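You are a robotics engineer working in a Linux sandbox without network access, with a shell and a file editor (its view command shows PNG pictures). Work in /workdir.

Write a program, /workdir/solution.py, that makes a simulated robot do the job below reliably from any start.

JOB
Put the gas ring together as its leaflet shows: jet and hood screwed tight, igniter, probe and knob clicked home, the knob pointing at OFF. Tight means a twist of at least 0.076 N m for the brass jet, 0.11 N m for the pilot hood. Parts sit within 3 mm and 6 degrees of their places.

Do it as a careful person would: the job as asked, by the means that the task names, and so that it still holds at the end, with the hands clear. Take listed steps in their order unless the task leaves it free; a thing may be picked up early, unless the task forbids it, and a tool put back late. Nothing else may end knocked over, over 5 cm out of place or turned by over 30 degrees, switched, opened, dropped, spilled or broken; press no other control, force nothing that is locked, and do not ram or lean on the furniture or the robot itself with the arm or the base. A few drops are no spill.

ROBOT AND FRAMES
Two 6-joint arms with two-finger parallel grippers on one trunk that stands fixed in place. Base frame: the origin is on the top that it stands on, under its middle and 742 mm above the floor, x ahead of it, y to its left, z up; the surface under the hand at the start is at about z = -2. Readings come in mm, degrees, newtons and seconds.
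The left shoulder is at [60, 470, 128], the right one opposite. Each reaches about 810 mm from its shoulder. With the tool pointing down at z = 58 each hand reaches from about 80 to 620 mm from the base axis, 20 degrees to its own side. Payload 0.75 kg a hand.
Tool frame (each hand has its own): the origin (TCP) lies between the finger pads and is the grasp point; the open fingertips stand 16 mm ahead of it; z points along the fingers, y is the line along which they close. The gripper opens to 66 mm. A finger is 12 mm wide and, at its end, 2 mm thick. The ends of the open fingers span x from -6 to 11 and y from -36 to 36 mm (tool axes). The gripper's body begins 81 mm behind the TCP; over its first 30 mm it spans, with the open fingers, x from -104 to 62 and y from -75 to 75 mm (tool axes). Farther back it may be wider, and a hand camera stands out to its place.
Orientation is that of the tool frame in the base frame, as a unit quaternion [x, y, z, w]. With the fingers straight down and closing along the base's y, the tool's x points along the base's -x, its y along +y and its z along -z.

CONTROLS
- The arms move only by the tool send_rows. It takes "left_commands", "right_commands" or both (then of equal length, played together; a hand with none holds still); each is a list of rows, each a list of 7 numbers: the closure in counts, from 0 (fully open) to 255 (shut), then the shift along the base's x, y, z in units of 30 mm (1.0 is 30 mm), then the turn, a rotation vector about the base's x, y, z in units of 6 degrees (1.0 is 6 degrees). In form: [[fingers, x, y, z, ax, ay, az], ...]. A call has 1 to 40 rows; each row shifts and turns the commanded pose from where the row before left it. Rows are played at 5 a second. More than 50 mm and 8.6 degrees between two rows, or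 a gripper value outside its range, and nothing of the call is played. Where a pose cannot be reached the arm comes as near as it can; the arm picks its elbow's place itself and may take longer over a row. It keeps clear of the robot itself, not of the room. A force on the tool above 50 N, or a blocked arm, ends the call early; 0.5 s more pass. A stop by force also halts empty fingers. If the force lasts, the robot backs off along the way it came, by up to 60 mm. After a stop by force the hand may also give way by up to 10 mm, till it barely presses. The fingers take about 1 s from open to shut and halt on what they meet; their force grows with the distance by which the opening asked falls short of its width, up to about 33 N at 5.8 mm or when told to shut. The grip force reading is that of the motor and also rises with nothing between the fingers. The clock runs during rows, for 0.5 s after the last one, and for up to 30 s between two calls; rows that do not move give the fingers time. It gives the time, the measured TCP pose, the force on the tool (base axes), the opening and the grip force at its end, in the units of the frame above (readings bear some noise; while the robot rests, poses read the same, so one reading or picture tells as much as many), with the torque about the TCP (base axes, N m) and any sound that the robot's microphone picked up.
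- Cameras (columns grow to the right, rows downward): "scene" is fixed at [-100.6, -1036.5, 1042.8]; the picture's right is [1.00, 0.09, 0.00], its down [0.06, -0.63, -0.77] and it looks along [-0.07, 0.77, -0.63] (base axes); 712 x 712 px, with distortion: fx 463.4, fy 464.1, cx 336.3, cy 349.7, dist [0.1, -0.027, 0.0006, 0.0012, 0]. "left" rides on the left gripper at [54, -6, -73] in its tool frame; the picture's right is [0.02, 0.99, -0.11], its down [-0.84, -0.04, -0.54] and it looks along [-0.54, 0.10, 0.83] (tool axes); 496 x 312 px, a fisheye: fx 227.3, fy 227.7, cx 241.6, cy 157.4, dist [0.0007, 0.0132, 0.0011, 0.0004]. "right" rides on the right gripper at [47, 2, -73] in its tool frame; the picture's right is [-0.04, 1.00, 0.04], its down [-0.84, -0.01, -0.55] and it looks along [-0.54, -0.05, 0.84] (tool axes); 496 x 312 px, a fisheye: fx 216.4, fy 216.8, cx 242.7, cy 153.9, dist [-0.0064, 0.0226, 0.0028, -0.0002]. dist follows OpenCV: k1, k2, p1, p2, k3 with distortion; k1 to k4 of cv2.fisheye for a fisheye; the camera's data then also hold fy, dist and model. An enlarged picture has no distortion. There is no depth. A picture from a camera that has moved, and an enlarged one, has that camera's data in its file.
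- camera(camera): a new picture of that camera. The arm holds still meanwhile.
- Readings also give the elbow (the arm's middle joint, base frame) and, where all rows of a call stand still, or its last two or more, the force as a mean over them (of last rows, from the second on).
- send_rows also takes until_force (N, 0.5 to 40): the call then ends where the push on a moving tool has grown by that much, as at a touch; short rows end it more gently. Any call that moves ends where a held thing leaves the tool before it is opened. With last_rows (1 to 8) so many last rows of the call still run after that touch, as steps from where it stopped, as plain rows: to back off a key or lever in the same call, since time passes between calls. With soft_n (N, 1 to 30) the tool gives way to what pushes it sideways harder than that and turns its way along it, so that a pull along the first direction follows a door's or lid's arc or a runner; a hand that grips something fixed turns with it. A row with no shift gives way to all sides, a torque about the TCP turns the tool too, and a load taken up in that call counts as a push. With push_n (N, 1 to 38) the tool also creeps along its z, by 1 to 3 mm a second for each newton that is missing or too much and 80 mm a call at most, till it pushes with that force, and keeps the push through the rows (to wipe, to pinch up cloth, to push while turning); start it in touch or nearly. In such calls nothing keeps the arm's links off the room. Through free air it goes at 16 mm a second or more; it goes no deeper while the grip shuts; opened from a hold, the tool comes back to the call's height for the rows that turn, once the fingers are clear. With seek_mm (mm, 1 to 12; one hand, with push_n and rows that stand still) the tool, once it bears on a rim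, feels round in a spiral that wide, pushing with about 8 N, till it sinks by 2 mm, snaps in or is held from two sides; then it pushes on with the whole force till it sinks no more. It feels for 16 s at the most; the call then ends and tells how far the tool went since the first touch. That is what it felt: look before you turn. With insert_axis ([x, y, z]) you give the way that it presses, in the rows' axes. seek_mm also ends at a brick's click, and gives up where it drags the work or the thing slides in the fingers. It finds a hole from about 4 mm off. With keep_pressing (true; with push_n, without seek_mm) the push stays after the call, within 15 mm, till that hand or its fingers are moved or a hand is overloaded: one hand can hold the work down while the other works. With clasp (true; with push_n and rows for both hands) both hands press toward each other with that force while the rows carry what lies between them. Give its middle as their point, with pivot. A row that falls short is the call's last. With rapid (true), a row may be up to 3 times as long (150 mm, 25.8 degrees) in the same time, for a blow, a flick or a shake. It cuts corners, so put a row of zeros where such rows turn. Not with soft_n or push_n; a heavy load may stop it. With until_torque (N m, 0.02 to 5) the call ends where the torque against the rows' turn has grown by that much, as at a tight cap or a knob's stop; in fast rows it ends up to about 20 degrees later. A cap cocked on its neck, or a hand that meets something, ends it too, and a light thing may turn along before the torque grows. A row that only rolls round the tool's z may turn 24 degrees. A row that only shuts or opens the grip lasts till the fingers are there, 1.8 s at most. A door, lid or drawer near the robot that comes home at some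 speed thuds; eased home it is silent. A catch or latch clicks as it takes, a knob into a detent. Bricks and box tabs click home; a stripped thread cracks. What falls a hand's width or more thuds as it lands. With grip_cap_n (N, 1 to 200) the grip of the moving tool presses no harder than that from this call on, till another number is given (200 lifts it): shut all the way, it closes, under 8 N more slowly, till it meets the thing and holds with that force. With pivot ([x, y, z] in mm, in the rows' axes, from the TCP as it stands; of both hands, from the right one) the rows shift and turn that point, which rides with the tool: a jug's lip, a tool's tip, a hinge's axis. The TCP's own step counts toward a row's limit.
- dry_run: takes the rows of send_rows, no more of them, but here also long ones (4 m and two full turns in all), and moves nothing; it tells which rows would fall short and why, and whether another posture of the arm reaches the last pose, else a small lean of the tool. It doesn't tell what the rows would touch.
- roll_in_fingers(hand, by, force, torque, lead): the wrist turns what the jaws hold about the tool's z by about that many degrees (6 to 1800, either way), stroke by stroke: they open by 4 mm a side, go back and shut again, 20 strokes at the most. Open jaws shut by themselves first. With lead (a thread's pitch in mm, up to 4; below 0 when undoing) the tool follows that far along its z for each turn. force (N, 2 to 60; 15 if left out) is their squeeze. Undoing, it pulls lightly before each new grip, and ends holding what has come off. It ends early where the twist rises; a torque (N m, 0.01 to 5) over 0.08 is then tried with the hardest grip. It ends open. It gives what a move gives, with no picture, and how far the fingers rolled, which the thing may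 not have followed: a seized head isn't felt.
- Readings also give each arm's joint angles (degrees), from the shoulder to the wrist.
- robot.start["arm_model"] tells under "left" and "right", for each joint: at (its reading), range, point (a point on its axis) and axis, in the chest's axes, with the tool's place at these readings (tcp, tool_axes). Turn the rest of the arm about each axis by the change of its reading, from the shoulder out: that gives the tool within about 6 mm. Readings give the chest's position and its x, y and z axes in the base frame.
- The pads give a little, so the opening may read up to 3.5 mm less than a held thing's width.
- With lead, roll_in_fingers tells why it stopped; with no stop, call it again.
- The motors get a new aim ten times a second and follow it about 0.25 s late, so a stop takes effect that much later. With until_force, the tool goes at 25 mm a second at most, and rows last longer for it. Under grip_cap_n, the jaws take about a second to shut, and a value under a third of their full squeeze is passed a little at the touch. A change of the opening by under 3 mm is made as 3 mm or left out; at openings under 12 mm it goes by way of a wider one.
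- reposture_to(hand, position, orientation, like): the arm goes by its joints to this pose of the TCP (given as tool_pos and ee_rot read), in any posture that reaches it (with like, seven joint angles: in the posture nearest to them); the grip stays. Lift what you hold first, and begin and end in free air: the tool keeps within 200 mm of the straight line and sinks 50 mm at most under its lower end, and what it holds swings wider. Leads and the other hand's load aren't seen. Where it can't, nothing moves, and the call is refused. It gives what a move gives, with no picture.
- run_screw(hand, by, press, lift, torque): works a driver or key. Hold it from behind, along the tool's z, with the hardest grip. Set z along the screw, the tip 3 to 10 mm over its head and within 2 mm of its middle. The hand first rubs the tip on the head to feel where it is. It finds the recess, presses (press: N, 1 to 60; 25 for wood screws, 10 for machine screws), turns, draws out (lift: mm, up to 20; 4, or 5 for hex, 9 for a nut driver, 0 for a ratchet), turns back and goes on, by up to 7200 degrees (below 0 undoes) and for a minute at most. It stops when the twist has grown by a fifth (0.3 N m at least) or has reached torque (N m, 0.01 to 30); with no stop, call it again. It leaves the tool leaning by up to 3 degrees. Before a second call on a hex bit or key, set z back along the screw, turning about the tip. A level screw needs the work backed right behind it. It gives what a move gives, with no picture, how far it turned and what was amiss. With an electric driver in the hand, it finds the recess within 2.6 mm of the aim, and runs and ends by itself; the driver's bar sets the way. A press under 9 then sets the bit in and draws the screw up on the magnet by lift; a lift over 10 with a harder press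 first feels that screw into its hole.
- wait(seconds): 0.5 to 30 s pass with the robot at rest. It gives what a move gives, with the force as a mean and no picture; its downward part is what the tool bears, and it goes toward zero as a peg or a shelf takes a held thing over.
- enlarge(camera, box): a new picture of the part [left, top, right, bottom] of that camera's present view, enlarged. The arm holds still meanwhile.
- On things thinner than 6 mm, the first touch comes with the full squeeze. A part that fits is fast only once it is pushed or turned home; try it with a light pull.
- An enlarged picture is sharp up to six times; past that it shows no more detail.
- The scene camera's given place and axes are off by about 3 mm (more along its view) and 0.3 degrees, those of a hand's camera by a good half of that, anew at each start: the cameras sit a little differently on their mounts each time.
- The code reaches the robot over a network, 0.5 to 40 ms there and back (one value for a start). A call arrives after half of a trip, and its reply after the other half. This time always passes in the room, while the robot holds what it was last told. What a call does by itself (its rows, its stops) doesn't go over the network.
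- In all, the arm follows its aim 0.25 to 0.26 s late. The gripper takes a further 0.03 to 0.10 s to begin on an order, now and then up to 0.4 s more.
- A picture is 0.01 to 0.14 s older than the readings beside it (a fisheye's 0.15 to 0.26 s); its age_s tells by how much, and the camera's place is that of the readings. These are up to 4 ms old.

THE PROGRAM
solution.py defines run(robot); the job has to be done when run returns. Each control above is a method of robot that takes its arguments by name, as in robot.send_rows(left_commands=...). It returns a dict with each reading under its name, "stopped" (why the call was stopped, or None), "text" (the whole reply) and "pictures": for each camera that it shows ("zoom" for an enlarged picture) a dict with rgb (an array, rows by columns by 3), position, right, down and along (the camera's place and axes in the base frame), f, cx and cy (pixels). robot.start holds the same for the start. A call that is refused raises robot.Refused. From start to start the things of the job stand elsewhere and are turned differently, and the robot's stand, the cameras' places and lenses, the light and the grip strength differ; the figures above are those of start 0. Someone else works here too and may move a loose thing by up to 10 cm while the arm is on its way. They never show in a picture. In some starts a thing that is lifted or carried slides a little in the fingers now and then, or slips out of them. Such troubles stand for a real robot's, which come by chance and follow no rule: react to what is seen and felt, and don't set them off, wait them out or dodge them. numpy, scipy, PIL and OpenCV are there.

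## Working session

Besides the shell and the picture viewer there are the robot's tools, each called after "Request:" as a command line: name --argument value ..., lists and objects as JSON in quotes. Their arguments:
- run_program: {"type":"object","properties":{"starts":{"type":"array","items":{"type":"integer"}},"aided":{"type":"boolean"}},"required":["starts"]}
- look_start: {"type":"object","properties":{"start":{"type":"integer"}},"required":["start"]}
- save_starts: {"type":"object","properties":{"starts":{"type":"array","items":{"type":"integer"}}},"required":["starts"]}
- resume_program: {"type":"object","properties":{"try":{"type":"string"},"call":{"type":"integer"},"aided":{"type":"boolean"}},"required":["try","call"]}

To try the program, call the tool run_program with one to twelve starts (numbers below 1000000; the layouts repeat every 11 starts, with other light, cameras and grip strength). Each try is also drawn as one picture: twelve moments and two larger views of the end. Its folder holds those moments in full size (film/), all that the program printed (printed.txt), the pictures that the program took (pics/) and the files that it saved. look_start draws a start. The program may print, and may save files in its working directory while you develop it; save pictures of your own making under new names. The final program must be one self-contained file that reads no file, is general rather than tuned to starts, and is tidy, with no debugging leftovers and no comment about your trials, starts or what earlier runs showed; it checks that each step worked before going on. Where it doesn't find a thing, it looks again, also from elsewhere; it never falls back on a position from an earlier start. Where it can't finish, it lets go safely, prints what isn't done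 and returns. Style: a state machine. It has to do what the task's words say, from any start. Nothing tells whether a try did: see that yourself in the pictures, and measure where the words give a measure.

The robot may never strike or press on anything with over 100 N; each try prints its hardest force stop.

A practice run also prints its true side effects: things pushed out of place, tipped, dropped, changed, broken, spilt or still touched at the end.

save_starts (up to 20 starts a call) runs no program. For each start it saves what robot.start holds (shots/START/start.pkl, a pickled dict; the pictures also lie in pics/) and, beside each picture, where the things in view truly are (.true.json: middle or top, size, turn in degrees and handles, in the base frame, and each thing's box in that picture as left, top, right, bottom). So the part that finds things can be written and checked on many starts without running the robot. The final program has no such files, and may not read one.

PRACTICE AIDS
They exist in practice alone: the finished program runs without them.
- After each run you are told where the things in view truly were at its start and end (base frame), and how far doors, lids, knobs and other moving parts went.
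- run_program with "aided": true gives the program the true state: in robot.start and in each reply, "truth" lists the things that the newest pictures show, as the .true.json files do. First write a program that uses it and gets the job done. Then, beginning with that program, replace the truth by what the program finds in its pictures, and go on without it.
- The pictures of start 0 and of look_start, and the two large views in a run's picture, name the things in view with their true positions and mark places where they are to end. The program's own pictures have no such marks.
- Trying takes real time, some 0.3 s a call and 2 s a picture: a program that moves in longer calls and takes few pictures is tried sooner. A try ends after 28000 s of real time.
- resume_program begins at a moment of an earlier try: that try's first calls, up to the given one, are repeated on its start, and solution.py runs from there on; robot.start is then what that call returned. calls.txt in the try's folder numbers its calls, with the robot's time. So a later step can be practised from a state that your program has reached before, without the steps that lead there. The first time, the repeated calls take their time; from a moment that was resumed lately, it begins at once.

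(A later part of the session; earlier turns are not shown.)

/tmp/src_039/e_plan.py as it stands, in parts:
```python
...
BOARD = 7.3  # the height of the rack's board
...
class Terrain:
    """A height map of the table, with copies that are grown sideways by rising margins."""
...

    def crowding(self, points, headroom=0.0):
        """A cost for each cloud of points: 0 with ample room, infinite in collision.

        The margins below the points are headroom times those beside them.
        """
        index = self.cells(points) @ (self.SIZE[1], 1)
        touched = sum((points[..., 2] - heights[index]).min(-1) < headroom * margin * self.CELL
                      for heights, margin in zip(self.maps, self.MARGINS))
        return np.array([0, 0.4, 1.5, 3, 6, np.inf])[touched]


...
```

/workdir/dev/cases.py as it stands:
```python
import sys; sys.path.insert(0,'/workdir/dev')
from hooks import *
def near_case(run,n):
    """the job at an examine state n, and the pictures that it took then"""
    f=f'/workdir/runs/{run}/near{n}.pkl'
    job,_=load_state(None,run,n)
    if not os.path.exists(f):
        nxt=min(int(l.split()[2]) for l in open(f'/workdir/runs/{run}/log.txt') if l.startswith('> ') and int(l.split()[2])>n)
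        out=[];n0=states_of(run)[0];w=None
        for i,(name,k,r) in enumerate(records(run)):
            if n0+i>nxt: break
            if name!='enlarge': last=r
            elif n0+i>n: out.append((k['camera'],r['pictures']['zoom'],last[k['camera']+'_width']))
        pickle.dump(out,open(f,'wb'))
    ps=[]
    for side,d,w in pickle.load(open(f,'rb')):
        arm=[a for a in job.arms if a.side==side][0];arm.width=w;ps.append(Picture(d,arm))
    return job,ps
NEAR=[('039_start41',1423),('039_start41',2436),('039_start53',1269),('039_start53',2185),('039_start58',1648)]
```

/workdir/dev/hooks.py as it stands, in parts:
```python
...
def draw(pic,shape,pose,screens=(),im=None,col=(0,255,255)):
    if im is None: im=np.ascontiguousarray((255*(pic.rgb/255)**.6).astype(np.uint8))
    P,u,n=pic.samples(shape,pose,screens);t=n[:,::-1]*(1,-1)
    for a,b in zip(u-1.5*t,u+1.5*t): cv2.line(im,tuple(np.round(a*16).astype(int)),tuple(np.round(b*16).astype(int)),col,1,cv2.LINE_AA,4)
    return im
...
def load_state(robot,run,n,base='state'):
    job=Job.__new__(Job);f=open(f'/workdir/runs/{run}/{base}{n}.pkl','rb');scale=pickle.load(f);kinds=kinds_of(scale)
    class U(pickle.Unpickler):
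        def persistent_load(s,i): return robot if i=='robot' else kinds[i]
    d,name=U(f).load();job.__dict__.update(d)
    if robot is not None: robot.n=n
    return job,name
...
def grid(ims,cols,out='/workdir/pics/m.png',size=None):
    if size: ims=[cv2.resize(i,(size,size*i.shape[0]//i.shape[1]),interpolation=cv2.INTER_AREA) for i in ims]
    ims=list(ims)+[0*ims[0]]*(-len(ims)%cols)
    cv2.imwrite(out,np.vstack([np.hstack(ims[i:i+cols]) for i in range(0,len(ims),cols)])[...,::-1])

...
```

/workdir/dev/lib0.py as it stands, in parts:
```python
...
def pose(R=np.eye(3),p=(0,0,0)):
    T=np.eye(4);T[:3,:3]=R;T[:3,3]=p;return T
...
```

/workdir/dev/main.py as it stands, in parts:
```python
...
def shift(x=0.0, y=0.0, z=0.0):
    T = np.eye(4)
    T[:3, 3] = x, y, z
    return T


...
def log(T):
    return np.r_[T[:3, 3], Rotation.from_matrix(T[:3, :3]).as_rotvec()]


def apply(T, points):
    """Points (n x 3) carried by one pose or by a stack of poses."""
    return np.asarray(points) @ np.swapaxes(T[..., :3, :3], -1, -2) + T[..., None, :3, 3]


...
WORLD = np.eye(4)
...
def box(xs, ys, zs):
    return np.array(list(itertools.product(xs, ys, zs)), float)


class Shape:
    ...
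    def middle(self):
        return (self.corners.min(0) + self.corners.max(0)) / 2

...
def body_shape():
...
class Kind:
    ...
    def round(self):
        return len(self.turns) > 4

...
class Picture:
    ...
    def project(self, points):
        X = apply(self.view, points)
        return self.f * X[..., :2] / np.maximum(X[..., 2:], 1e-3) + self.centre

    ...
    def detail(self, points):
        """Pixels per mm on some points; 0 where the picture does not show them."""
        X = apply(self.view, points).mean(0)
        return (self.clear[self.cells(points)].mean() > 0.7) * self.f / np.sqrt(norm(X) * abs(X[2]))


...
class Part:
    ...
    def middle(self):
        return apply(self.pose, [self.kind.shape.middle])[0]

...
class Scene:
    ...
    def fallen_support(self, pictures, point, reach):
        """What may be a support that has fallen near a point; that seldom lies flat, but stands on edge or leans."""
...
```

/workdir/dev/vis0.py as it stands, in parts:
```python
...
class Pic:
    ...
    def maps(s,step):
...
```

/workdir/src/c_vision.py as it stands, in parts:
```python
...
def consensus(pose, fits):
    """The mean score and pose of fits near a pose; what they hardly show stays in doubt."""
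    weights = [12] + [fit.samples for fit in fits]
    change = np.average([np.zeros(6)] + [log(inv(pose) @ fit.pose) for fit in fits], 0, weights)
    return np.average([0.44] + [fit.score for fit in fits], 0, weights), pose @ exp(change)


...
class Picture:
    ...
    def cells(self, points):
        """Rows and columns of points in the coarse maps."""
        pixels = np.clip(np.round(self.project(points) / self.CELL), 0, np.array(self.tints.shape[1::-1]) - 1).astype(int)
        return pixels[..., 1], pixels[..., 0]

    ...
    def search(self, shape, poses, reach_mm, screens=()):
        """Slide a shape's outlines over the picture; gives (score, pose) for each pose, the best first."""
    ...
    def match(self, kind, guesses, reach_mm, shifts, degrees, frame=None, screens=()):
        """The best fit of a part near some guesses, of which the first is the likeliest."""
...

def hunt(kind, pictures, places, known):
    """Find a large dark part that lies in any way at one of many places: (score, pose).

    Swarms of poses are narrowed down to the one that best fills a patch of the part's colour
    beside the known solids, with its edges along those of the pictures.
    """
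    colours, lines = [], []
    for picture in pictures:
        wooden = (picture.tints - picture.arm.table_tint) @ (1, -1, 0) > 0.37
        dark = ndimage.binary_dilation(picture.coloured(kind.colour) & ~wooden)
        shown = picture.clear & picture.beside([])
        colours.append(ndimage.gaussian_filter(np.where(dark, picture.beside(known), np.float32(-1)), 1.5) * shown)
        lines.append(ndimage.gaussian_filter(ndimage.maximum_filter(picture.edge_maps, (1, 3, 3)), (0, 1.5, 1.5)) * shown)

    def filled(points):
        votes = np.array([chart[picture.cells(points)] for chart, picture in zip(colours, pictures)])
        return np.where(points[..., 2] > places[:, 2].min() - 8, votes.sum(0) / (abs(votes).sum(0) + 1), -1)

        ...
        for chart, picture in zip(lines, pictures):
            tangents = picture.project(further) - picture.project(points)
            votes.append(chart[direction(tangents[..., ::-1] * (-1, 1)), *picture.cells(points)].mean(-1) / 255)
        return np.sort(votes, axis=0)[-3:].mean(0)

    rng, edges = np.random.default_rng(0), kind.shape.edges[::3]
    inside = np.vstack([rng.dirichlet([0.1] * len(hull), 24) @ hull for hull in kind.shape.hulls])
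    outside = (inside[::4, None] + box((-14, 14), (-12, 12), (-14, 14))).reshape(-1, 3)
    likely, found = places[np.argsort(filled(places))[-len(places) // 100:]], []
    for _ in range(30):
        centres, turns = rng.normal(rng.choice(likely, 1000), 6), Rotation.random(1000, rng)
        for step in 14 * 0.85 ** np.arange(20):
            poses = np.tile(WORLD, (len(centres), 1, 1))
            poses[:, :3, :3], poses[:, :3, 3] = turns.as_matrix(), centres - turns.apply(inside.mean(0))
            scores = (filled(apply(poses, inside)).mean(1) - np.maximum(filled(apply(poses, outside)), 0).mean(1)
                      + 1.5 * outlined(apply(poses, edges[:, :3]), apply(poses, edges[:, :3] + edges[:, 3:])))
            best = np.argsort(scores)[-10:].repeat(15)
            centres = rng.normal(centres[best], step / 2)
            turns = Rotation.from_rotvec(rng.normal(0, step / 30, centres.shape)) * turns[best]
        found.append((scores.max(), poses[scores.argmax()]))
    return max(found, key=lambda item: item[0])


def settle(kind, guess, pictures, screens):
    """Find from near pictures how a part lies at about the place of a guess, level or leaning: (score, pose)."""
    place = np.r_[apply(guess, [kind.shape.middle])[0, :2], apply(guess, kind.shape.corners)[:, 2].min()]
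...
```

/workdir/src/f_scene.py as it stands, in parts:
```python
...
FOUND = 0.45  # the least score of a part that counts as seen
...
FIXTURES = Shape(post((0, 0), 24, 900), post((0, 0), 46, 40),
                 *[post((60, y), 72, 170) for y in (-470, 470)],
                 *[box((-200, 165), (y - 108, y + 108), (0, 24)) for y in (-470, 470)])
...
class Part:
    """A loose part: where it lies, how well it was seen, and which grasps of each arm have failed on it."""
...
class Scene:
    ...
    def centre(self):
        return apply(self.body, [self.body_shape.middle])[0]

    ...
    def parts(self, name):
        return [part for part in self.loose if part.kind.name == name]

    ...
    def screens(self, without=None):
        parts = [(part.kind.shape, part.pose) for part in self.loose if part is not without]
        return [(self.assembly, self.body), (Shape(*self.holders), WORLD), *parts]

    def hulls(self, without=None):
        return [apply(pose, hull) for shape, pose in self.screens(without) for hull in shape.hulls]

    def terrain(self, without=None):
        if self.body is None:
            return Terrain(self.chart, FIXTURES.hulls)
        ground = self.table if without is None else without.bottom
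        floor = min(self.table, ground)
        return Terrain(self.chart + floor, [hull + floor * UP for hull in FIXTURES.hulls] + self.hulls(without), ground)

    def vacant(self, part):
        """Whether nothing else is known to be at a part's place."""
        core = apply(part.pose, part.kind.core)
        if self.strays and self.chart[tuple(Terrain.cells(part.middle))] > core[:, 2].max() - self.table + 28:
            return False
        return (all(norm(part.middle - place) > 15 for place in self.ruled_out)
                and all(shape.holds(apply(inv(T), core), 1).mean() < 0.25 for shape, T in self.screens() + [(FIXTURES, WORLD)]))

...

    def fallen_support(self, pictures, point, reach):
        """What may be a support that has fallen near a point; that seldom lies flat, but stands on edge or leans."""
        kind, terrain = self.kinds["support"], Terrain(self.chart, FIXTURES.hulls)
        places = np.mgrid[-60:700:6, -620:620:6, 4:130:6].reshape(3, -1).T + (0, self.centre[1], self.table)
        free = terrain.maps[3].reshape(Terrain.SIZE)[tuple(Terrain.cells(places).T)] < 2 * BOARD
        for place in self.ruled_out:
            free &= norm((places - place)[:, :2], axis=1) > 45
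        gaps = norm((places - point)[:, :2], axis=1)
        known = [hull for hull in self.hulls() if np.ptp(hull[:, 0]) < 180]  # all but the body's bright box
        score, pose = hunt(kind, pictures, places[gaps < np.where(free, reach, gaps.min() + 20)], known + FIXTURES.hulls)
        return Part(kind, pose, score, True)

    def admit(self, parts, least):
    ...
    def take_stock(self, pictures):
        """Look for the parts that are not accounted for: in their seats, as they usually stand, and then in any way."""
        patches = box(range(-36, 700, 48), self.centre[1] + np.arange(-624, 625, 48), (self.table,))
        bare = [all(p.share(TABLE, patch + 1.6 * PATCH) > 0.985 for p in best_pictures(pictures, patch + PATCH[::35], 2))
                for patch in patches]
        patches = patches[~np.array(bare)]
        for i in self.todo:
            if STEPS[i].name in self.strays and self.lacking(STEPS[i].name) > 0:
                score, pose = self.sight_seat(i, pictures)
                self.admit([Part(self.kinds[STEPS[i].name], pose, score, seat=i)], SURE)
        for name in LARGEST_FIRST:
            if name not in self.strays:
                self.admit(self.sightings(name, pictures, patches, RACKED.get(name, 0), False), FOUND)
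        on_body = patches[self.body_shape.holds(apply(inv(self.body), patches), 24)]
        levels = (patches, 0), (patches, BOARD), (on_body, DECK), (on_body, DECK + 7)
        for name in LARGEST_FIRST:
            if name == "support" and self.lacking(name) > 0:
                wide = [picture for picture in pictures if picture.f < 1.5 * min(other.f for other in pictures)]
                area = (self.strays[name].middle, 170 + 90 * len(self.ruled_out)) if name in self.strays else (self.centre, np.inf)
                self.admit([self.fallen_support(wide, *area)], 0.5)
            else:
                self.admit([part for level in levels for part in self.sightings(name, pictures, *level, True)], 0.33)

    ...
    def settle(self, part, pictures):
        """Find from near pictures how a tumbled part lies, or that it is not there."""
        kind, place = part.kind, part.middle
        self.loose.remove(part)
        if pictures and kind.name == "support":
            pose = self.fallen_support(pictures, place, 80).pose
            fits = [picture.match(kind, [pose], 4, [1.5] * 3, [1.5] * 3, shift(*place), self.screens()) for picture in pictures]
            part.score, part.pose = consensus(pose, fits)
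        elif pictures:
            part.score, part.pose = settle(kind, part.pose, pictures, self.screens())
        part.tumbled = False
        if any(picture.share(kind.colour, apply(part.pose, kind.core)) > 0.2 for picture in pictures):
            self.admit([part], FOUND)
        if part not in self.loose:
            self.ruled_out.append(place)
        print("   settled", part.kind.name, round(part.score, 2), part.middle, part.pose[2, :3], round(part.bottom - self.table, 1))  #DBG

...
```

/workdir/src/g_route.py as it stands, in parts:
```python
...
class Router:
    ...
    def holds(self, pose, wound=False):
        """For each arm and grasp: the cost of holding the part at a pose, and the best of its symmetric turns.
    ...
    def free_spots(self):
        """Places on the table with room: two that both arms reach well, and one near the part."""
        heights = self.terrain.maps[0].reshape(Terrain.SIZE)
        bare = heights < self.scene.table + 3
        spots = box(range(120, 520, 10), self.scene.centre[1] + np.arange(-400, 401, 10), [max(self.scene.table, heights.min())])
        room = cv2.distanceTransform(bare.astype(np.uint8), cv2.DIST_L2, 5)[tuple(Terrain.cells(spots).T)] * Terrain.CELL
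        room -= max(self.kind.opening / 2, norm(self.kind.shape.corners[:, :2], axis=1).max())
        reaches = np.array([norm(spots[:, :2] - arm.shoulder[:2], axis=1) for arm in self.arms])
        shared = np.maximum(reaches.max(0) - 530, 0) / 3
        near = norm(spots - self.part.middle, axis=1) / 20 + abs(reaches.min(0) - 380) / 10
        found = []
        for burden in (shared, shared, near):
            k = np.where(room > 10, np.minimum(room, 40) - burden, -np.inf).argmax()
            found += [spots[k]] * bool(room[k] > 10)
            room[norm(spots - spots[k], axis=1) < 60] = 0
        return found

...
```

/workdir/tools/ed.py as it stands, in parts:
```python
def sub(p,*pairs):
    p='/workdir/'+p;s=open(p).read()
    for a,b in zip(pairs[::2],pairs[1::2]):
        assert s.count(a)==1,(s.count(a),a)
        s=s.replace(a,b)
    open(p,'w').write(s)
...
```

View /workdir/pics/m.png

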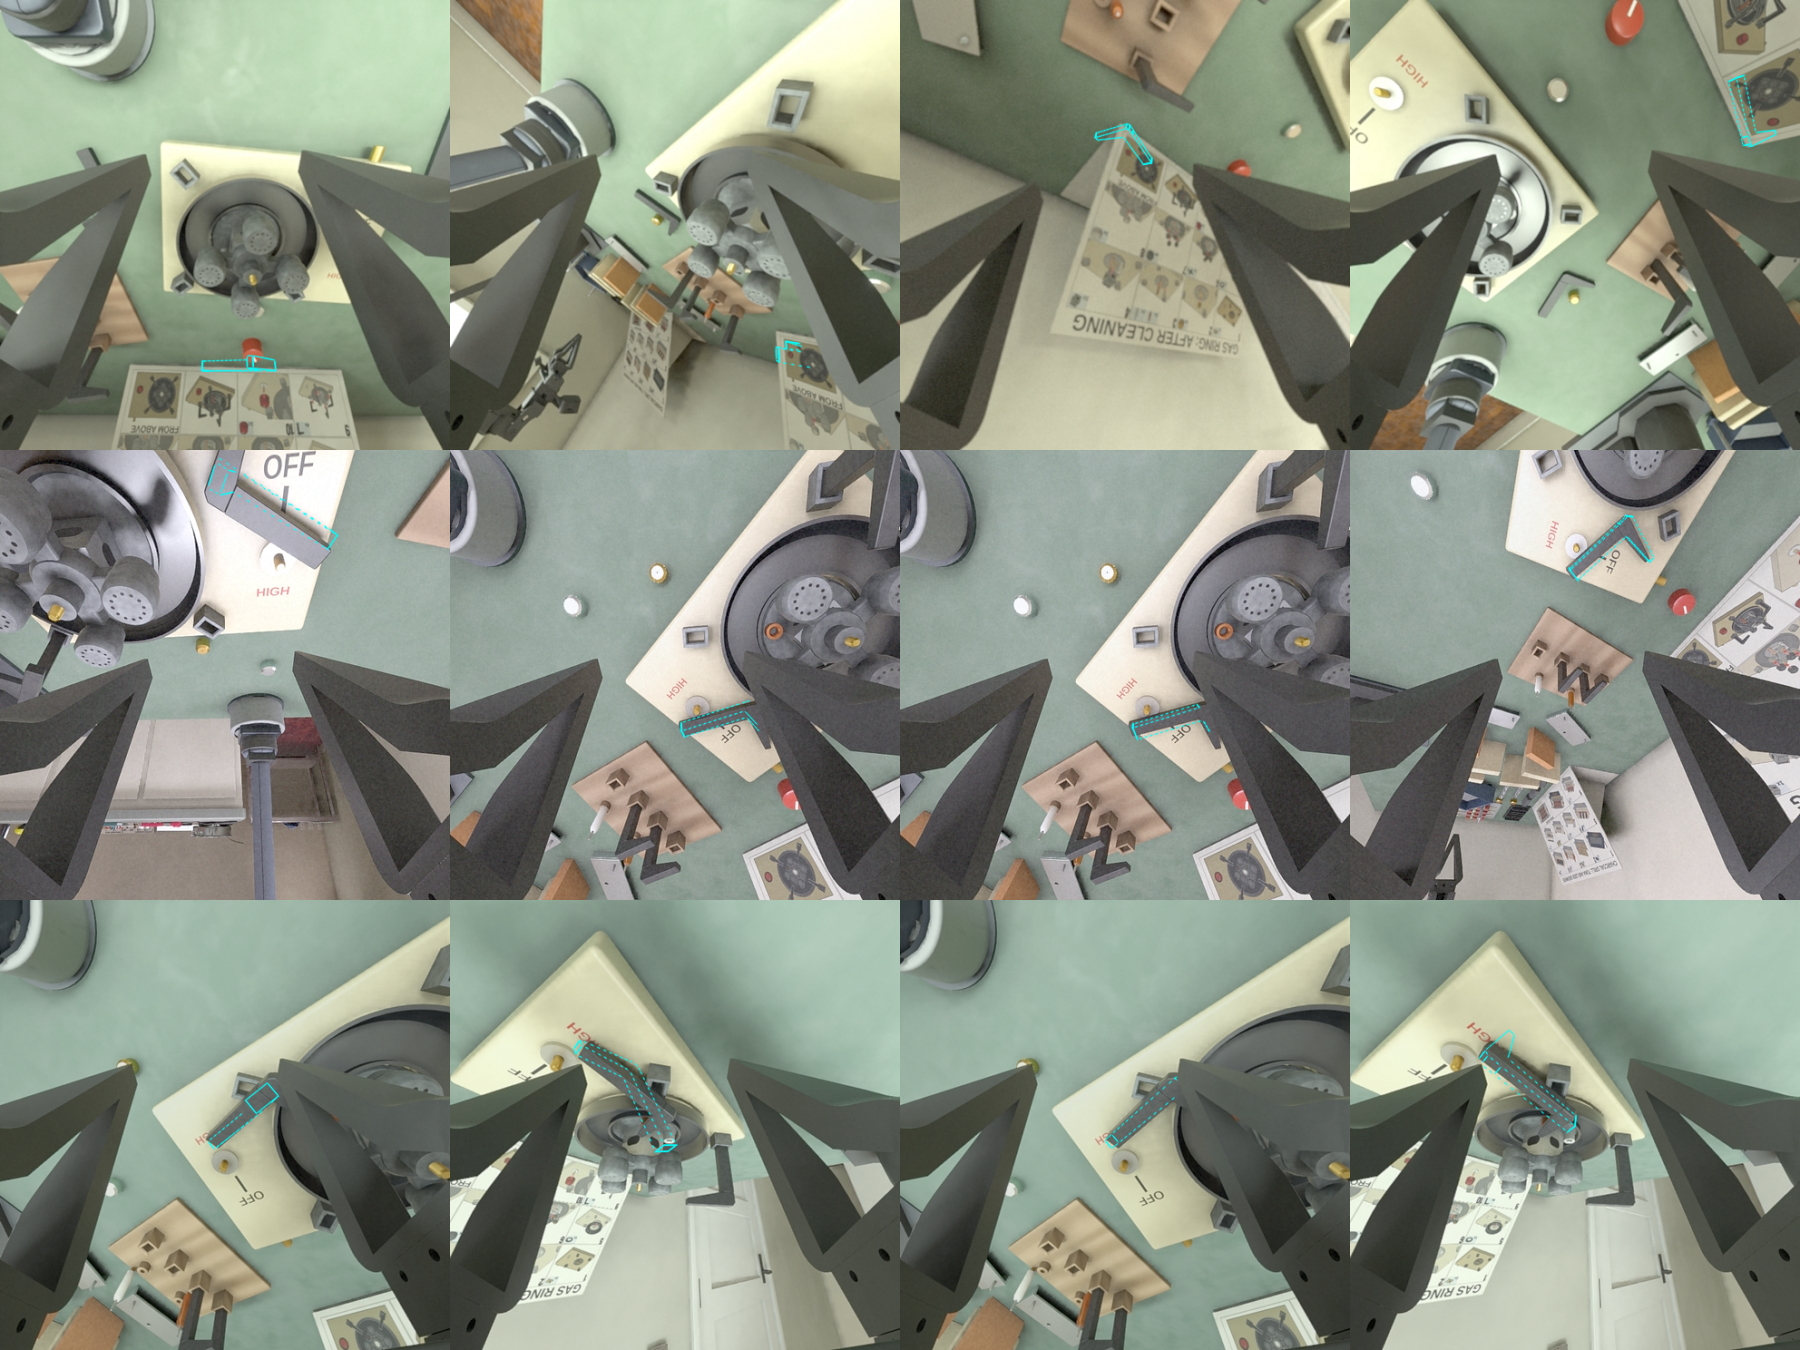

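```bash
cd /workdir; cat > dev/t43.py <<'E'
from cases import *
job,_=load_state(None,'040_start2005',1015,'stock');sc=job.scene;k=sc.kinds['support'];ps=job.pictures
wide=[p for p in ps if p.f<1.5*min(o.f for o in ps)]
part=sc.fallen_support(wide,np.array([129,-50,5]),60)
print(part.score,part.middle,part.pose[2,:3],sc.table)
ims=[]
for p in wide:
    if p.detail(part.middle+box(*[(-20,20)]*3))>0:
        im=draw(p,k.shape,part.pose);u=p.project(part.middle[None])[0];r=90*p.f/apply(p.view,[part.middle])[0,2]
        M=np.array([[110/r,0,110-u[0]*110/r],[0,110/r,110-u[1]*110/r]]);ims.append(cv2.warpAffine(im,M,(220,220)))
H=np.clip(sc.chart[50:450,400:800],0,120)*2
ims.append(cv2.resize(np.dstack([H]*3).astype(np.uint8),(220,220)))
grid(ims,6)
E
cd dev; python3 t43.py; grep -n "DROP\|found\|settled" ../runs/040_start2005/log.txt | tail -32 | cut -c1-150
```

```text
1.6630906530412548 [166.49 -46.18  -2.76] [0.15 0.99 0.04] -5.0326327361745316
278:#78#79#80   settled support 0.25 [323.94 165.37  29.  ] [-0.92  0.03 -0.38] -8.3
284:   found support 1.23 [-70.69 -38.46  25.86] [ 0.22 -0.87  0.44] True
290:#87#88#89   settled support 0.39 [-8.83 -7.69 67.37] [ 0.07 -0.8   0.6 ] 42.9
296:   found support 1.27 [-0.25  0.43 56.1 ] [-0.02  0.99  0.12] True
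300:#96#97#98   settled support 0.25 [-19.   -30.87 108.97] [ 0.57  0.26 -0.78] 61.7
403:DROP support 20 27 [189.13  36.41 168.52]
411:   found support 1.12 [217.07  50.33  35.78] [-0.89  0.38  0.24] True
413:#165#166#167   found support 0.74 [193.19  54.6   24.1 ] [0.53 0.26 0.8 ] False
414:   settled support 0.74 [193.19  54.6   24.1 ] [0.53 0.26 0.8 ] -0.5
423:   found support 1.61 [168.7  -47.61  -0.56] [-0.    1.    0.02] True
425:#174#175#176   found support 0.76 [168.24 -47.02  -0.88] [0.   1.   0.01] False
426:   settled support 0.76 [168.24 -47.02  -0.88] [0.   1.   0.01] -0.6
510:DROP support 5 17 [239.42  59.32 159.81]
518:   found support 1.36 [206.51  20.35   1.95] [-0.22  0.98  0.05] True
520:#209#210#211   found support 0.7 [205.73  20.14  -1.14] [ 0.01  1.   -0.01] False
521:   settled support 0.7 [205.73  20.14  -1.14] [ 0.01  1.   -0.01] -1.6
528:   found support 1.56 [163.51 -58.54   1.84] [-0.15  0.99 -0.04] True
530:#218#219#220   found support 0.72 [162.43 -59.2   -0.47] [-0.    1.    0.01] False
531:   settled support 0.72 [162.43 -59.2   -0.47] [-0.    1.    0.01] -0.9
597:DROP support 6 28 [154.71 -20.29 117.78]
603:   found support 0.91 [187.   -89.06 125.41] [-0.19  0.98  0.05] True
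605:#240#241#242   settled support 0.35 [ 98.31 -40.58 128.58] [ 0.32 -0.85 -0.42] 101.7
608:   found support 0.95 [-47.18  23.46  28.03] [0.86 0.1  0.49] True
614:#244#245#246   settled support 0.28 [-30.95  -3.4   68.3 ] [ 0.49  0.76 -0.43] 36.7
617:   found support 1.25 [475.56  90.89  63.69] [-0.26 -0.75 -0.6 ] True
627:#248#249#250   settled support 0.43 [527.42 132.84  36.27] [-0.32  0.94  0.14] 21.5
657:   found support 1.71 [115.85 -57.98  -0.95] [-0.05  1.    0.  ] True
659:#256#257#258   found support 0.72 [114.48 -59.12  -0.86] [0.01 1.   0.01] False
660:   settled support 0.72 [114.48 -59.12  -0.86] [0.01 1.   0.01] -1.0
692:   found support 1.45 [130.28 -51.1    2.59] [-0.03  1.   -0.05] True
694:#265#266#267   found support 0.73 [129.51 -50.81  -0.71] [-0.    1.    0.01] False
695:   settled support 0.73 [129.51 -50.81  -0.71] [-0.    1.    0.01] -1.0
```

View /workdir/pics/m.png

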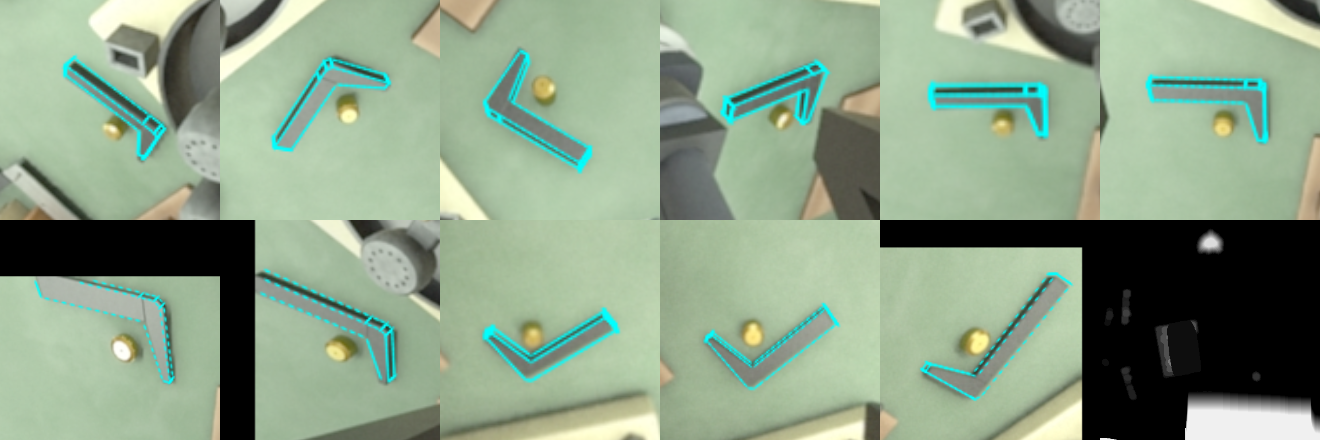

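```bash
cd /workdir; cp -r src /tmp/src_040; sed -n 1,124p src/a_geom.py | grep -n "^def \|^class \|^import\|^from"; sed -n 1,175p src/b_models.py
```

```text
9:import itertools
10:from collections import Counter, namedtuple
11:from contextlib import suppress
12:from functools import cache, cached_property, partial
13:from operator import attrgetter
15:import cv2
16:import numpy as np
17:from numpy.linalg import inv, norm
18:from scipy import ndimage
19:from scipy.optimize import least_squares
20:from scipy.spatial import ConvexHull
21:from scipy.spatial.transform import Rotation
27:class Trouble(Exception):
33:def turn(axis, angle):
43:def rx(degrees):
47:def ry(degrees):
51:def rz(degrees):
55:def shift(x=0.0, y=0.0, z=0.0):
61:def exp(x):
68:def log(T):
72:def apply(T, points):
77:def angle_deg(a, b):
81:def level(T):
98:def links(shoulder, q):
106:def solve(shoulder, T):
119:def jacobian(shoulder, q):
# ------------------------------------------------------------------ shapes

def circle(radius, z, n, centre=(0, 0)):
    a = np.arange(n) * 2 * np.pi / n
    return np.c_[centre[0] + radius * np.cos(a), centre[1] + radius * np.sin(a), z + 0 * a]


def rectangle(a, b, z):
    return np.array([[a, b, z], [-a, b, z], [-a, -b, z], [a, -b, z]], float)


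def box(xs, ys, zs):
    return np.array(list(itertools.product(xs, ys, zs)), float)


class Shape:
    """A rigid thing: samples of its edges and round outlines, and its convex solids."""

    def __init__(self, *hulls):
        self.edges = np.zeros((0, 6))  # point, direction
        self.limbs = np.zeros((0, 9))  # centre, axis, radius, taper, side
        self.hulls = list(hulls)

    def line(self, a, b, n):
        step = np.subtract(b, a)
        t = (np.arange(n)[:, None] + 0.7) / (n + 0.4)
        self.edges = np.vstack([self.edges, np.c_[a + t * step, 0 * t + step / norm(step)]])

    def loop(self, corners, n):
        for a, b in zip(corners, np.roll(corners, -1, 0)):
            self.line(a, b, n)

    def ring(self, radius, z, n, centre=(0, 0)):
        self.edges = np.vstack([self.edges, np.c_[circle(radius, z, n, centre), np.cross(UP, circle(1, 0, n))]])

    def rod(self, a, b, r0, r1, n):
        step = np.subtract(b, a)
        for t, side in itertools.product((np.arange(n) + 0.5) / max(n, 1), (-1, 1)):
            limb = [*(a + t * step), *(step / norm(step)), r0 + t * (r1 - r0), (r1 - r0) / norm(step), side]
            self.limbs = np.vstack([self.limbs, limb])

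    def lathe(self, profile, n, centre=(0, 0)):
        slopes = np.arctan2(*np.diff(profile, axis=0).T)
        for (radius, z), bend in zip(profile, [1, *abs(np.diff(slopes)), 1]):
            if bend > 23 * DEG:  # a gentler one shows no edge
                self.ring(radius, z, n, centre)
        for (r0, z0), (r1, z1) in zip(profile, profile[1:]):
            self.rod((*centre, z0), (*centre, z1), r0, r1, int((z1 - z0) / 2.6))
        self.hulls.append(np.vstack([circle(radius, z, 20, centre) for radius, z in profile]))

    def prism(self, low, high, n, m):
        self.loop(low, n)
        self.loop(high, n)
        for a, b in zip(low, high):
            self.line(a, b, m)
        self.hulls.append(np.vstack([low, high]))

    def join(self, other, T):
        """Add another shape, carried (and perhaps scaled) by T."""
        scale = norm(T[:3, 0])
        R = T[:3, :3].T / scale
        e, m = other.edges, other.limbs
        self.edges = np.vstack([self.edges, np.c_[apply(T, e[:, :3]), e[:, 3:] @ R]])
        self.limbs = np.vstack([self.limbs, np.c_[apply(T, m[:, :3]), m[:, 3:6] @ R, m[:, 6] * scale, m[:, 7:]]])
        self.hulls += [apply(T, hull) for hull in other.hulls]
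        return self

    def scaled(self, scale):
        return Shape().join(self, np.diag([scale, scale, scale, 1]))

    @cached_property
    def planes(self):
        return [np.unique(np.round(ConvexHull(hull).equations, 5), axis=0) for hull in self.hulls]

    @cached_property
    def corners(self):
        return np.vstack(self.hulls)

    @cached_property
    def middle(self):
        return (self.corners.min(0) + self.corners.max(0)) / 2

    @cached_property
    def radius(self):
        return norm(self.corners - self.middle, axis=1).max()

    def skin(self, spacing):
        """Points on the surface, about that far apart."""
        points = [self.corners]
        for hull in self.hulls:
            for triangle in hull[ConvexHull(hull).simplices]:
                n = int(2 * np.ptp(triangle, axis=0).max() / spacing) + 1
                points.append(np.array([(i, j, n - i - j) for i in range(n + 1) for j in range(n + 1 - i)]) @ triangle / n)
        points = np.vstack(points)
        return points[np.unique(np.round(points / spacing), axis=0, return_index=True)[1]]

    def outline(self, eye):
        """Points and directions of all edges as seen from the eye, and which of them exist."""
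        centre, axis, radius, taper, side = np.split(self.limbs, [3, 6, 7, 8], axis=1)
        height = ((eye - centre) * axis).sum(1, keepdims=True)
        out = eye - centre - height * axis
        distance = norm(out, axis=1, keepdims=True) + 1e-9
        c = np.clip((radius + taper * height) / distance, -1, 1)
        normal = (c * out + side * np.sqrt(1 - c * c) * np.cross(axis, out)) / distance
        return (np.vstack([self.edges[:, :3], centre + radius * normal]),
                np.vstack([self.edges[:, 3:], axis + taper * normal]),
                np.r_[np.ones(len(self.edges), bool), abs(c[:, 0]) < 0.9])

    def holds(self, points, grow):
        return np.any([(points @ planes[:, :3].T + planes[:, 3] < grow).all(1) for planes in self.planes], axis=0)

    def hides(self, eye, points, grow):
        hidden = np.zeros(len(points), bool)
        for planes in self.planes:
            slope = (points - eye) @ planes[:, :3].T + 1e-9
            t = (grow - planes[:, :3] @ eye - planes[:, 3]) / slope
            hidden |= np.where(slope < 0, t, 0).max(1, initial=0) < np.where(slope > 0, t, 1).min(1, initial=1)
        return hidden


# The gas ring at its nominal size.  Each thing's origin is the middle of its
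# foot; the body's is on the burner's axis, with x toward the knob.
DECK = 32.0
BUSH = 21.97
SPINDLE = (128.07, -18.71)
PEG = 38.45
SOCKETS = [rz(a) @ shift(100, 0, DECK) for a in (45, 135, 225, 315)]


def body_shape():
    s = Shape()
    s.lathe([(40.25, 0), (40.25, 3.6), (38.37, 5.7)], 48)
    s.prism(rectangle(11.96, 11.96, 5.7), rectangle(11.96, 11.96, 13.13), 6, 1)
    s.loop(rectangle(10.82, 10.82, 14.78), 6)
    s.hulls.append(np.vstack([rectangle(11.96, 11.96, 13.13), rectangle(10.82, 10.82, 14.78)]))
    s.lathe([(3.58, 14.78), (3.58, 21.5), (2.6, 22.27)], 8)
    for x in (-BUSH, BUSH):
        s.lathe([(6.71, 5.7), (6.71, 14.96)], 20, (x, -BUSH))
        s.ring(4.29, 14.96, 10, (x, -BUSH))
    for socket in shift(z=-DECK) @ SOCKETS:
        s.prism(apply(socket, rectangle(11.65, 8.85, 0)), apply(socket, rectangle(11.65, 8.85, 16.75)), 7, 5)
    s.lathe([(13.03, 0), (13.03, 3.64)], 32, SPINDLE)
    s.lathe([(3.68, 3.64), (3.68, 14.5), (2.58, 15.55)], 8, SPINDLE)
    for x in (-1.43, 1.43):
        s.line((SPINDLE[0] + x, 0.46, 0), (SPINDLE[0] + x, 21.84, 0), 8)
    rim = rectangle(126.15, 93.4, -4.5) + (32.65, 0, 0)
    for a, b in zip(rim, np.roll(rim, -1, 0)):
        s.rod(a, b, 4.5, 4.5, 14)
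    s.hulls.append(np.vstack([rim + 4.49 * UP, box((-98, 163.3), (-97.9, 97.9), (-4.5, -DECK))]))
    return Shape().join(s, shift(z=DECK))


def turned_shape(bore, *profile):
    s = Shape()
    s.lathe(profile, 32)
    s.ring(bore, 0, 32)
    return s


def knob_mark():
    s = Shape()
    for y in (-1.45, 1.45):
        s.line((4, y, 21.85), (15.8, y, 21.85), 10)
    return s


def head_holes():
    s = Shape()
    for centre in circle(8.1, 0, 12)[:, :2]:
        s.ring(0.88, 18.05, 6, centre)
    return s


def pin_shape():
    s = Shape()
```

```bash
cd /workdir; cat > /tmp/e.py <<'E'
import sys;sys.path.insert(0,'/workdir/tools')
from ed import sub
sub('src/c_vision.py','''def hunt(kind, pictures, places, known):
    """Find a large dark part that lies in any way at one of many places: (score, pose).

    Swarms of poses are narrowed down to the one that best fills a patch of the part's colour
    beside the known solids, with its edges along those of the pictures.
    """''','''def hunt(kind, pictures, places, known, buried):
    """Look for a large dark part that lies in any way at one of many places; gives (score, pose), the best first.

    Each swarm of poses is narrowed down to the one that best fills a patch of the part's colour beside
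    the known solids, with its edges along those of the pictures.  buried tells where no part can be.
    """''',
'''np.where(points[..., 2] > places[:, 2].min() - 8, votes.sum(0) / (abs(votes).sum(0) + 1), -1)''','''np.where(buried(points), -1, votes.sum(0) / (abs(votes).sum(0) + 1))''',
'''    likely, found = places[np.argsort(filled(places))[-len(places) // 100:]], []
    for _ in range(30):
        centres, turns = rng.normal(rng.choice(likely, 1000), 6), Rotation.random(1000, rng)
''','''    likely = places[np.argsort(filled(places))[-len(places) // 50:]]
    shares, found = np.ones(len(likely)), []
    for _ in range(40):
        centres, turns = rng.normal(rng.choice(likely, 1000, p=shares / shares.sum()), 6), Rotation.random(1000, rng)
''',
'''        found.append((scores.max(), poses[scores.argmax()]))
    return max(found, key=lambda item: item[0])
''','''        found.append((scores.max(), poses[scores.argmax()]))
        shares[norm(likely - centres[-1], axis=1) < 60] /= 3
    found.sort(key=lambda item: -item[0])
    return [(score, pose) for k, (score, pose) in enumerate(found)
            if all(norm(apply(pose - other, kind.core), axis=1).max() > 8 for _, other in found[:k])]
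''')
sub('src/f_scene.py','''    def fallen_support(self, pictures, point, reach):''','''    def buried(self, points):
        """Which points lie in the table or in the body's box."""
        local, case = apply(inv(self.body), points), self.body_shape.hulls[-1]
        return (local[..., 2] < -4) | ((local > case.min(0) + (4, 4, -4)) & (local < case.max(0) - 4)).all(-1)

    def fallen_supports(self, pictures, point, reach):''',
'''        places = np.mgrid[-60:700:6, -620:620:6, 4:130:6].reshape(3, -1).T + (0, self.centre[1], self.table)
        free = terrain.maps[3].reshape(Terrain.SIZE)[tuple(Terrain.cells(places).T)] < 2 * BOARD
''','''        places = np.mgrid[-60:700:6, -620:620:6, 4:130:6].reshape(3, -1).T + (0, self.centre[1], self.table)
        places = places[places[:, 2] < self.terrain().heights(places, 4) + 60]
        free = terrain.heights(places, 3) < 2 * BOARD
''',
'''        score, pose = hunt(kind, pictures, places[gaps < np.where(free, reach, gaps.min() + 20)], known + FIXTURES.hulls)
        return Part(kind, pose, score, True)
''','''        places = places[gaps < np.where(free, reach, gaps.min() + 20)]
        return [Part(kind, pose, score, True) for score, pose in hunt(kind, pictures, places, known + FIXTURES.hulls, self.buried)]
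''',
'''self.admit([self.fallen_support(wide, *area)], 0.5)''','''self.admit(self.fallen_supports(wide, *area), 0.5)''',
'''            pose = self.fallen_support(pictures, place, 80).pose
            fits = [picture.match(kind, [pose], 4, [1.5] * 3, [1.5] * 3, shift(*place), self.screens()) for picture in pictures]
            part.score, part.pose = consensus(pose, fits)
''','''            options = [consensus(guess.pose, [picture.match(kind, [guess.pose], 4, [1.5] * 3, [1.5] * 3, shift(*place), self.screens())
                                              for picture in pictures])
                       for guess in self.fallen_supports(pictures, place, 80)[:5]]
            print("   options", np.array([score for score, _ in options]))  #DBG
            part.score, part.pose = max(options, key=lambda option: option[0])
''',
'''            self.admit([part], FOUND)
        if part not''','''            self.admit([part], 0.52 if kind.name == "support" else FOUND)
        if part not''',
'''                and all(shape.holds(apply(inv(T), core), 1).mean() < 0.25 for shape, T in self.screens() + [(FIXTURES, WORLD)]))''',
'''                and all(shape.holds(apply(inv(T), core), 1).mean() < overlap for shape, T in self.screens() + [(FIXTURES, WORLD)]))''',
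'''        core = apply(part.pose, part.kind.core)
        if self.strays''','''        core = apply(part.pose, part.kind.core)
        overlap = 0.6 if part.tumbled and part.kind.name == "support" else 0.25
        if self.strays''')
sub('src/e_plan.py','''    def crowding(self''','''    def heights(self, points, margin):
        """The heights under some points, in the map with the margin of that rank."""
        return self.maps[margin, self.cells(points) @ (self.SIZE[1], 1)]

    def crowding(self''')
sub('src/g_route.py','''        found = []
        for burden in (shared, shared, near):
''','''        mast = np.maximum(120 + 2 * self.kind.shape.radius - norm(spots[:, :2], axis=1), 0) / 2
        found = []
        for burden in mast + (shared, shared, near):
''')
E
python3 /tmp/e.py; python3 tools/build.py
cat > dev/t44.py <<'E'
# all wide hunts of some runs: the truth is the next settled pose with a high score
from cases import *
import io,contextlib
ims=[]
for run in sys.argv[1:]:
    L=open(f'/workdir/runs/{run}/log.txt').readlines()
    for i,l in enumerate(L):
        if l.startswith('> take_stock') and any(x.startswith('> search') for x in L[max(0,i-3):i]):
            n=int(l.split()[2]);tr=None
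            for x in L[i:]:
                if 'DROP' in x: break
                m=re.search(r'settled support ([\d.]+) \[(.*?)\]',x)
                if m and float(m[1])>.58: tr=np.array(m[2].split(),float);break
            job,_=load_state(None,run,n,'stock');sc=job.scene;k=sc.kinds['support'];ps=job.pictures
            wide=[p for p in ps if p.f<1.5*min(o.f for o in ps)]
            if not wide: print(run,n,'no pictures');continue
            t=time.time();parts=[p for p in sc.fallen_supports(wide,sc.strays['support'].middle,170) if sc.vacant(p)]
            print(run[-4:],n,round(time.time()-t),tr,[(round(float(p.score),2),round(norm(p.middle-tr)) if tr is not None else p.middle.round()) for p in parts[:3]],flush=True)
E
cd dev; export OMP_NUM_THREADS=1; python3 t44.py 040_start200{2,3,4,5,6} > /tmp/a.txt & python3 t44.py 040_start20{07,08,09,10,11} > /tmp/b.txt; wait; cat /tmp/a.txt /tmp/b.txt
```

```text
2380 lines
2007 625 5 [ 462.27 -146.19   45.7 ] [(1.28, 3), (1.14, 13), (1.09, 32)]
2007 932 5 None [(1.05, array([343.,  29.,  51.])), (0.91, array([288., 192.,  64.])), (0.9, array([287., 187.,  65.]))]
2007 1347 5 [509.88 -54.25   0.04] [(1.58, 179), (1.25, 214), (1.25, 190)]
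2007 1628 5 [ 210.88 -121.13   -0.31] [(1.39, 1), (0.89, 37), (0.85, 137)]
2008 680 5 None [(1.28, array([251.,  47.,  75.])), (1.15, array([264.,  57.,  85.])), (1.06, array([266.,  65., 111.]))]
2008 814 5 None [(1.28, array([237.,   1.,  72.])), (1.18, array([237.,  -3.,  67.])), (1.18, array([237.,   8.,  71.]))]
2008 1303 5 [ 386.87 -191.62   49.68] [(1.24, 3), (1.02, 19), (0.91, 58)]
2008 1638 5 [277.93  26.88  45.31] [(1.28, 301), (1.26, 305), (1.25, 320)]
2009 736 5 None [(1.31, array([165., 127.,  76.])), (1.23, array([160.,  98.,  74.])), (1.19, array([141., 149.,  87.]))]
2009 938 5 [93.53 12.39 -0.29] [(1.15, 23), (1.09, 44), (1.08, 33)]
2009 1181 5 [362.63 -38.7   -0.36] [(1.44, 2), (1.29, 32), (1.13, 47)]
2009 1269 5 [ 120.47 -134.3    -0.43] [(1.46, 1), (1.26, 30), (1.12, 43)]Traceback (most recent call last):
  File "/workdir/dev/t44.py", line 17, in <module>
    t=time.time();parts=[p for p in sc.fallen_supports(wide,sc.strays['support'].middle,170) if sc.vacant(p)]
                                                            ~~~~~~~~~^^^^^^^^^^^
KeyError: 'support'
Traceback (most recent call last):
  File "/workdir/dev/t44.py", line 17, in <module>
    t=time.time();parts=[p for p in sc.fallen_supports(wide,sc.strays['support'].middle,170) if sc.vacant(p)]
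                                                            ~~~~~~~~~^^^^^^^^^^^
KeyError: 'support'
```

```bash
cd /workdir/dev; sed -i "s/if not wide: print/if not wide or 'support' not in sc.strays: print/" t44.py; export OMP_NUM_THREADS=1; python3 t44.py 040_start200{2,3,4,5} > /tmp/a.txt & python3 t44.py 040_start20{06,10,11} > /tmp/b.txt; wait; cat /tmp/a.txt /tmp/b.txt; cd ..; for r in 2007 2008 2009; do echo == $r; grep  "DROP\|found supp\|settled\|> search\|> survey" runs/040_start$r/log.txt | tail -n +5 | cut -c1-110 | sed 's/^#[#0-9]*//' | head -34; done
```

```text
040_start2002 285 no pictures
2002 694 5 [339.78 -74.98  10.28] [(1.52, 3), (1.28, 37), (1.27, 34)]
2002 844 5 [374.22 -53.36   8.67] [(1.51, 8), (1.48, 3), (1.25, 24)]
2002 1097 5 [477.55 -53.22   9.76] [(1.34, 4), (1.18, 44), (1.1, 19)]
2003 643 5 [391.35  -7.07  47.15] [(1.13, 63), (1.08, 63), (1.06, 50)]
2003 791 5 [391.35  -7.07  47.15] [(1.11, 9), (1.11, 7), (1.04, 68)]
2003 883 5 [357.54  47.69   4.43] [(1.0, 14), (0.96, 59), (0.95, 54)]
2003 1052 5 [358.22  26.21   3.8 ] [(1.07, 47), (0.95, 47), (0.91, 6)]
2003 1235 5 [380.09  42.18   4.34] [(1.11, 26), (1.09, 37), (1.09, 5)]
2003 1329 5 [130.63 -49.93  -3.5 ] [(1.39, 1), (0.98, 170), (0.97, 184)]
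2003 1416 5 [ 188.99 -128.17   -2.63] [(1.49, 1), (1.09, 39), (1.09, 40)]
2003 1504 5 [ 201.5  -150.23   -3.53] [(1.39, 1), (1.06, 23), (0.96, 220)]
040_start2004 196 no pictures
2004 741 5 None [(1.11, array([197.,  15.,  62.])), (1.04, array([204.,  19.,  74.])), (1.01, array([204.,  21.,  66.]))]
2004 981 5 [197.03  15.25  70.93] [(1.02, 14), (1.01, 13), (1.01, 12)]
2004 1261 5 [ 425.49 -141.19   42.04] [(1.19, 9), (1.19, 1), (0.86, 24)]
2004 1420 5 [415.32 -72.1   -1.39] [(1.45, 3), (1.2, 27), (1.18, 34)]
2004 1510 5 [ 120.57 -111.3    -7.44] [(1.47, 1), (1.06, 32), (1.01, 35)]
040_start2005 530 no pictures
2005 840 5 None [(0.93, array([191., 119.,  84.])), (0.91, array([301., 153.,  90.])), (0.86, array([292., 134.,  93.]))]
2005 1412 5 [193.19  54.6   24.1 ] [(1.13, 108), (1.13, 26), (1.1, 47)]
2005 1855 5 [205.73  20.14  -1.14] [(1.36, 5), (1.19, 38), (1.13, 46)]
2005 2274 5 [114.48 -59.12  -0.86] [(0.86, 200), (0.82, 207), (0.81, 217)]
2005 2560 5 [129.51 -50.81  -0.71] [(1.44, 3), (1.1, 35), (0.97, 44)]
040_start2006 365 no pictures
2006 646 5 [251.91  -3.68  21.64] [(1.27, 4), (1.21, 42), (1.14, 29)]
2006 880 5 [208.75 -18.45  -1.73] [(1.43, 1), (1.3, 42), (1.21, 65)]
2006 1033 5 [428.36 -82.79   6.12] [(1.27, 4), (1.06, 26), (0.99, 203)]
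2006 1129 5 [ 119.67 -112.25   -2.47] [(1.5, 4), (1.01, 45), (1.01, 27)]
2006 1313 5 [120.46 -45.14  -1.6 ] [(1.48, 1), (1.39, 5), (1.02, 35)]
040_start2010 395 no pictures
2010 760 5 None [(1.01, array([209.,  16.,  63.])), (0.99, array([233.,  -2.,  86.])), (0.9, array([219., -14., 119.]))]
2010 930 5 [390.12 -83.7    1.25] [(1.42, 1), (1.22, 42), (1.21, 45)]
2010 1165 5 [ 378.24 -160.07   43.19] [(1.27, 5), (1.09, 24), (1.01, 27)]
2010 1306 6 [410.71 -80.98  -0.38] [(0.9, 46), (0.87, 58), (0.86, 51)]
040_start2011 183 no pictures
2011 711 5 [222.33 105.74  79.73] [(1.07, 31), (1.07, 31), (1.04, 30)]
2011 866 5 [ 350.72 -110.63   16.31] [(1.31, 3), (1.07, 8), (1.04, 150)]
2011 1099 5 [ 401.33 -127.24   48.36] [(1.41, 4), (1.19, 43), (1.15, 151)]
2011 1263 5 [ 328.41 -104.24    7.94] [(1.28, 12), (1.22, 31), (1.17, 31)]
== 2007
   found support 0.61 [ 324.02 -124.9    47.76] [-0.01 -0.03  1.  ] False
DROP support 1 14 [ 458.69 -168.41  146.71]
> search 602 596.2 1207
   found support 1.28 [ 463.39 -144.99   48.07] [ 0.05 -0.02  1.  ] True
   found support 0.74 [ 462.27 -146.19   45.7 ] [0.05 0.   1.  ] False
   settled support 0.74 [ 462.27 -146.19   45.7 ] [0.05 0.   1.  ] 7.7
DROP support 9 12 [276.31  39.57 151.1 ]
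> search 908 879.6 1579
> survey 932 905.5 1606
> survey 1029 971.8 1765
DROP support 6 13 [395.63 -64.72 143.18]
> search 1324 1285.4 2277
> survey 1347 1301.2 2301
   found support 1.7 [511.96 -56.7   -2.85] [ 0.03 -1.    0.03] True
   found support 0.71 [509.88 -54.25   0.04] [ 0.03 -1.    0.01] False
   settled support 0.71 [509.88 -54.25   0.04] [ 0.03 -1.    0.01] -0.5
> survey 1468 1417.0 2490
> search 1606 1549.9 2704
   found support 1.39 [ 210.73 -121.46   -0.16] [ 0.03 -1.   -0.05] True
   found support 0.75 [ 210.88 -121.13   -0.31] [-0.02 -1.   -0.01] False
   settled support 0.75 [ 210.88 -121.13   -0.31] [-0.02 -1.   -0.01] -0.9
> survey 1708 1662.0 2822
> survey 1805 1722.7 2923
> survey 1897 1805.7 3063
== 2008
   found support 0.6 [ 344.84 -187.86   48.28] [0.02 0.   1.  ] False
DROP support 5 18 [238.62  50.68 209.61]
> search 656 645.5 1304
   found support 0.69 [248.89  47.22  75.65] [0.04 0.   1.  ] False
DROP support 13 14 [228.61  34.26 148.09]
> search 790 772.6 1477
> survey 814 796.8 1505
   found support 1.53 [245.11  24.77  34.21] [ 0.92 -0.24 -0.3 ] True
   settled support 0.44 [235.65  26.68  30.62] [ 0.9  -0.16  0.41] 21.3
> survey 947 914.9 1797
DROP support 2 12 [ 388.04 -216.06  145.87]
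> search 1280 1266.6 2430
   found support 1.24 [ 390.59 -191.89   49.05] [0.08 0.04 1.  ] True
   found support 0.65 [ 386.87 -191.62   49.68] [ 0.05 -0.17  0.98] False
   settled support 0.65 [ 386.87 -191.62   49.68] [ 0.05 -0.17  0.98] 8.1
> survey 1326 1305.1 2485
   found support 1.2 [ 510.83 -115.04  149.77] [-0.62  0.79  0.03] True
   found support 0.46 [551.38 -54.42  42.2 ] [ 0.12 -0.16 -0.98] False
   settled support 0.46 [551.38 -54.42  42.2 ] [ 0.12 -0.16 -0.98] -3.2
> search 1616 1579.5 2822
   found support 1.29 [565.29 -60.72  45.99] [ 0.07  0.21 -0.98] True
   settled support 0.39 [566.43 -49.41  58.74] [ 0.44  0.19 -0.88] 8.4
> survey 1661 1620.3 2876
> survey 1771 1699.4 3007
> survey 1875 1787.7 3172
   found support 1.51 [547.57  -6.09  43.83] [ 0.8   0.45 -0.39] True
   settled support 0.48 [613.89  20.66  30.93] [-0.46 -0.86  0.22] 5.9
   found support 1.48 [255.42  23.48  39.61] [ 0.86 -0.07 -0.51] True
   found support 0.71 [277.93  26.88  45.31] [0.25 0.92 0.31] False
   settled support 0.71 [277.93  26.88  45.31] [0.25 0.92 0.31] 32.7
== 2009
   found support 0.54 [ 341.04 -137.96   46.03] [ 0.03 -0.    1.  ] False
DROP support 1 18 [147.79 114.81 159.59]
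> search 712 729.6 1436
   found support 0.68 [164.5  128.59  70.89] [0.04 0.01 1.  ] False
DROP support 9 33 [180.62 130.1  224.7 ]
> search 915 937.5 1700
   found support 1.11 [91.17 10.89 -0.46] [-0.02  1.    0.02] True
   found support 0.7 [93.53 12.39 -0.29] [ 0.01  1.   -0.02] False
   settled support 0.7 [93.53 12.39 -0.29] [ 0.01  1.   -0.02] -1.3
DROP support 6 15 [320.96 -66.52 169.03]
> search 1157 1199.5 2071
   found support 1.45 [362.99 -37.51   1.48] [ 0.08  0.99 -0.09] True
   found support 0.67 [362.63 -38.7   -0.36] [ 0.01  1.   -0.01] False
   settled support 0.67 [362.63 -38.7   -0.36] [ 0.01  1.   -0.01] -0.7
> search 1247 1294.9 2179
   found support 1.46 [ 120.87 -134.18   -1.73] [0.06 0.99 0.11] True
   found support 0.76 [ 120.47 -134.3    -0.43] [0.02 1.   0.02] False
   settled support 0.76 [ 120.47 -134.3    -0.43] [0.02 1.   0.02] -0.9
> survey 1362 1424.2 2337
> survey 1459 1489.3 2453
> survey 1551 1567.0 2546
```

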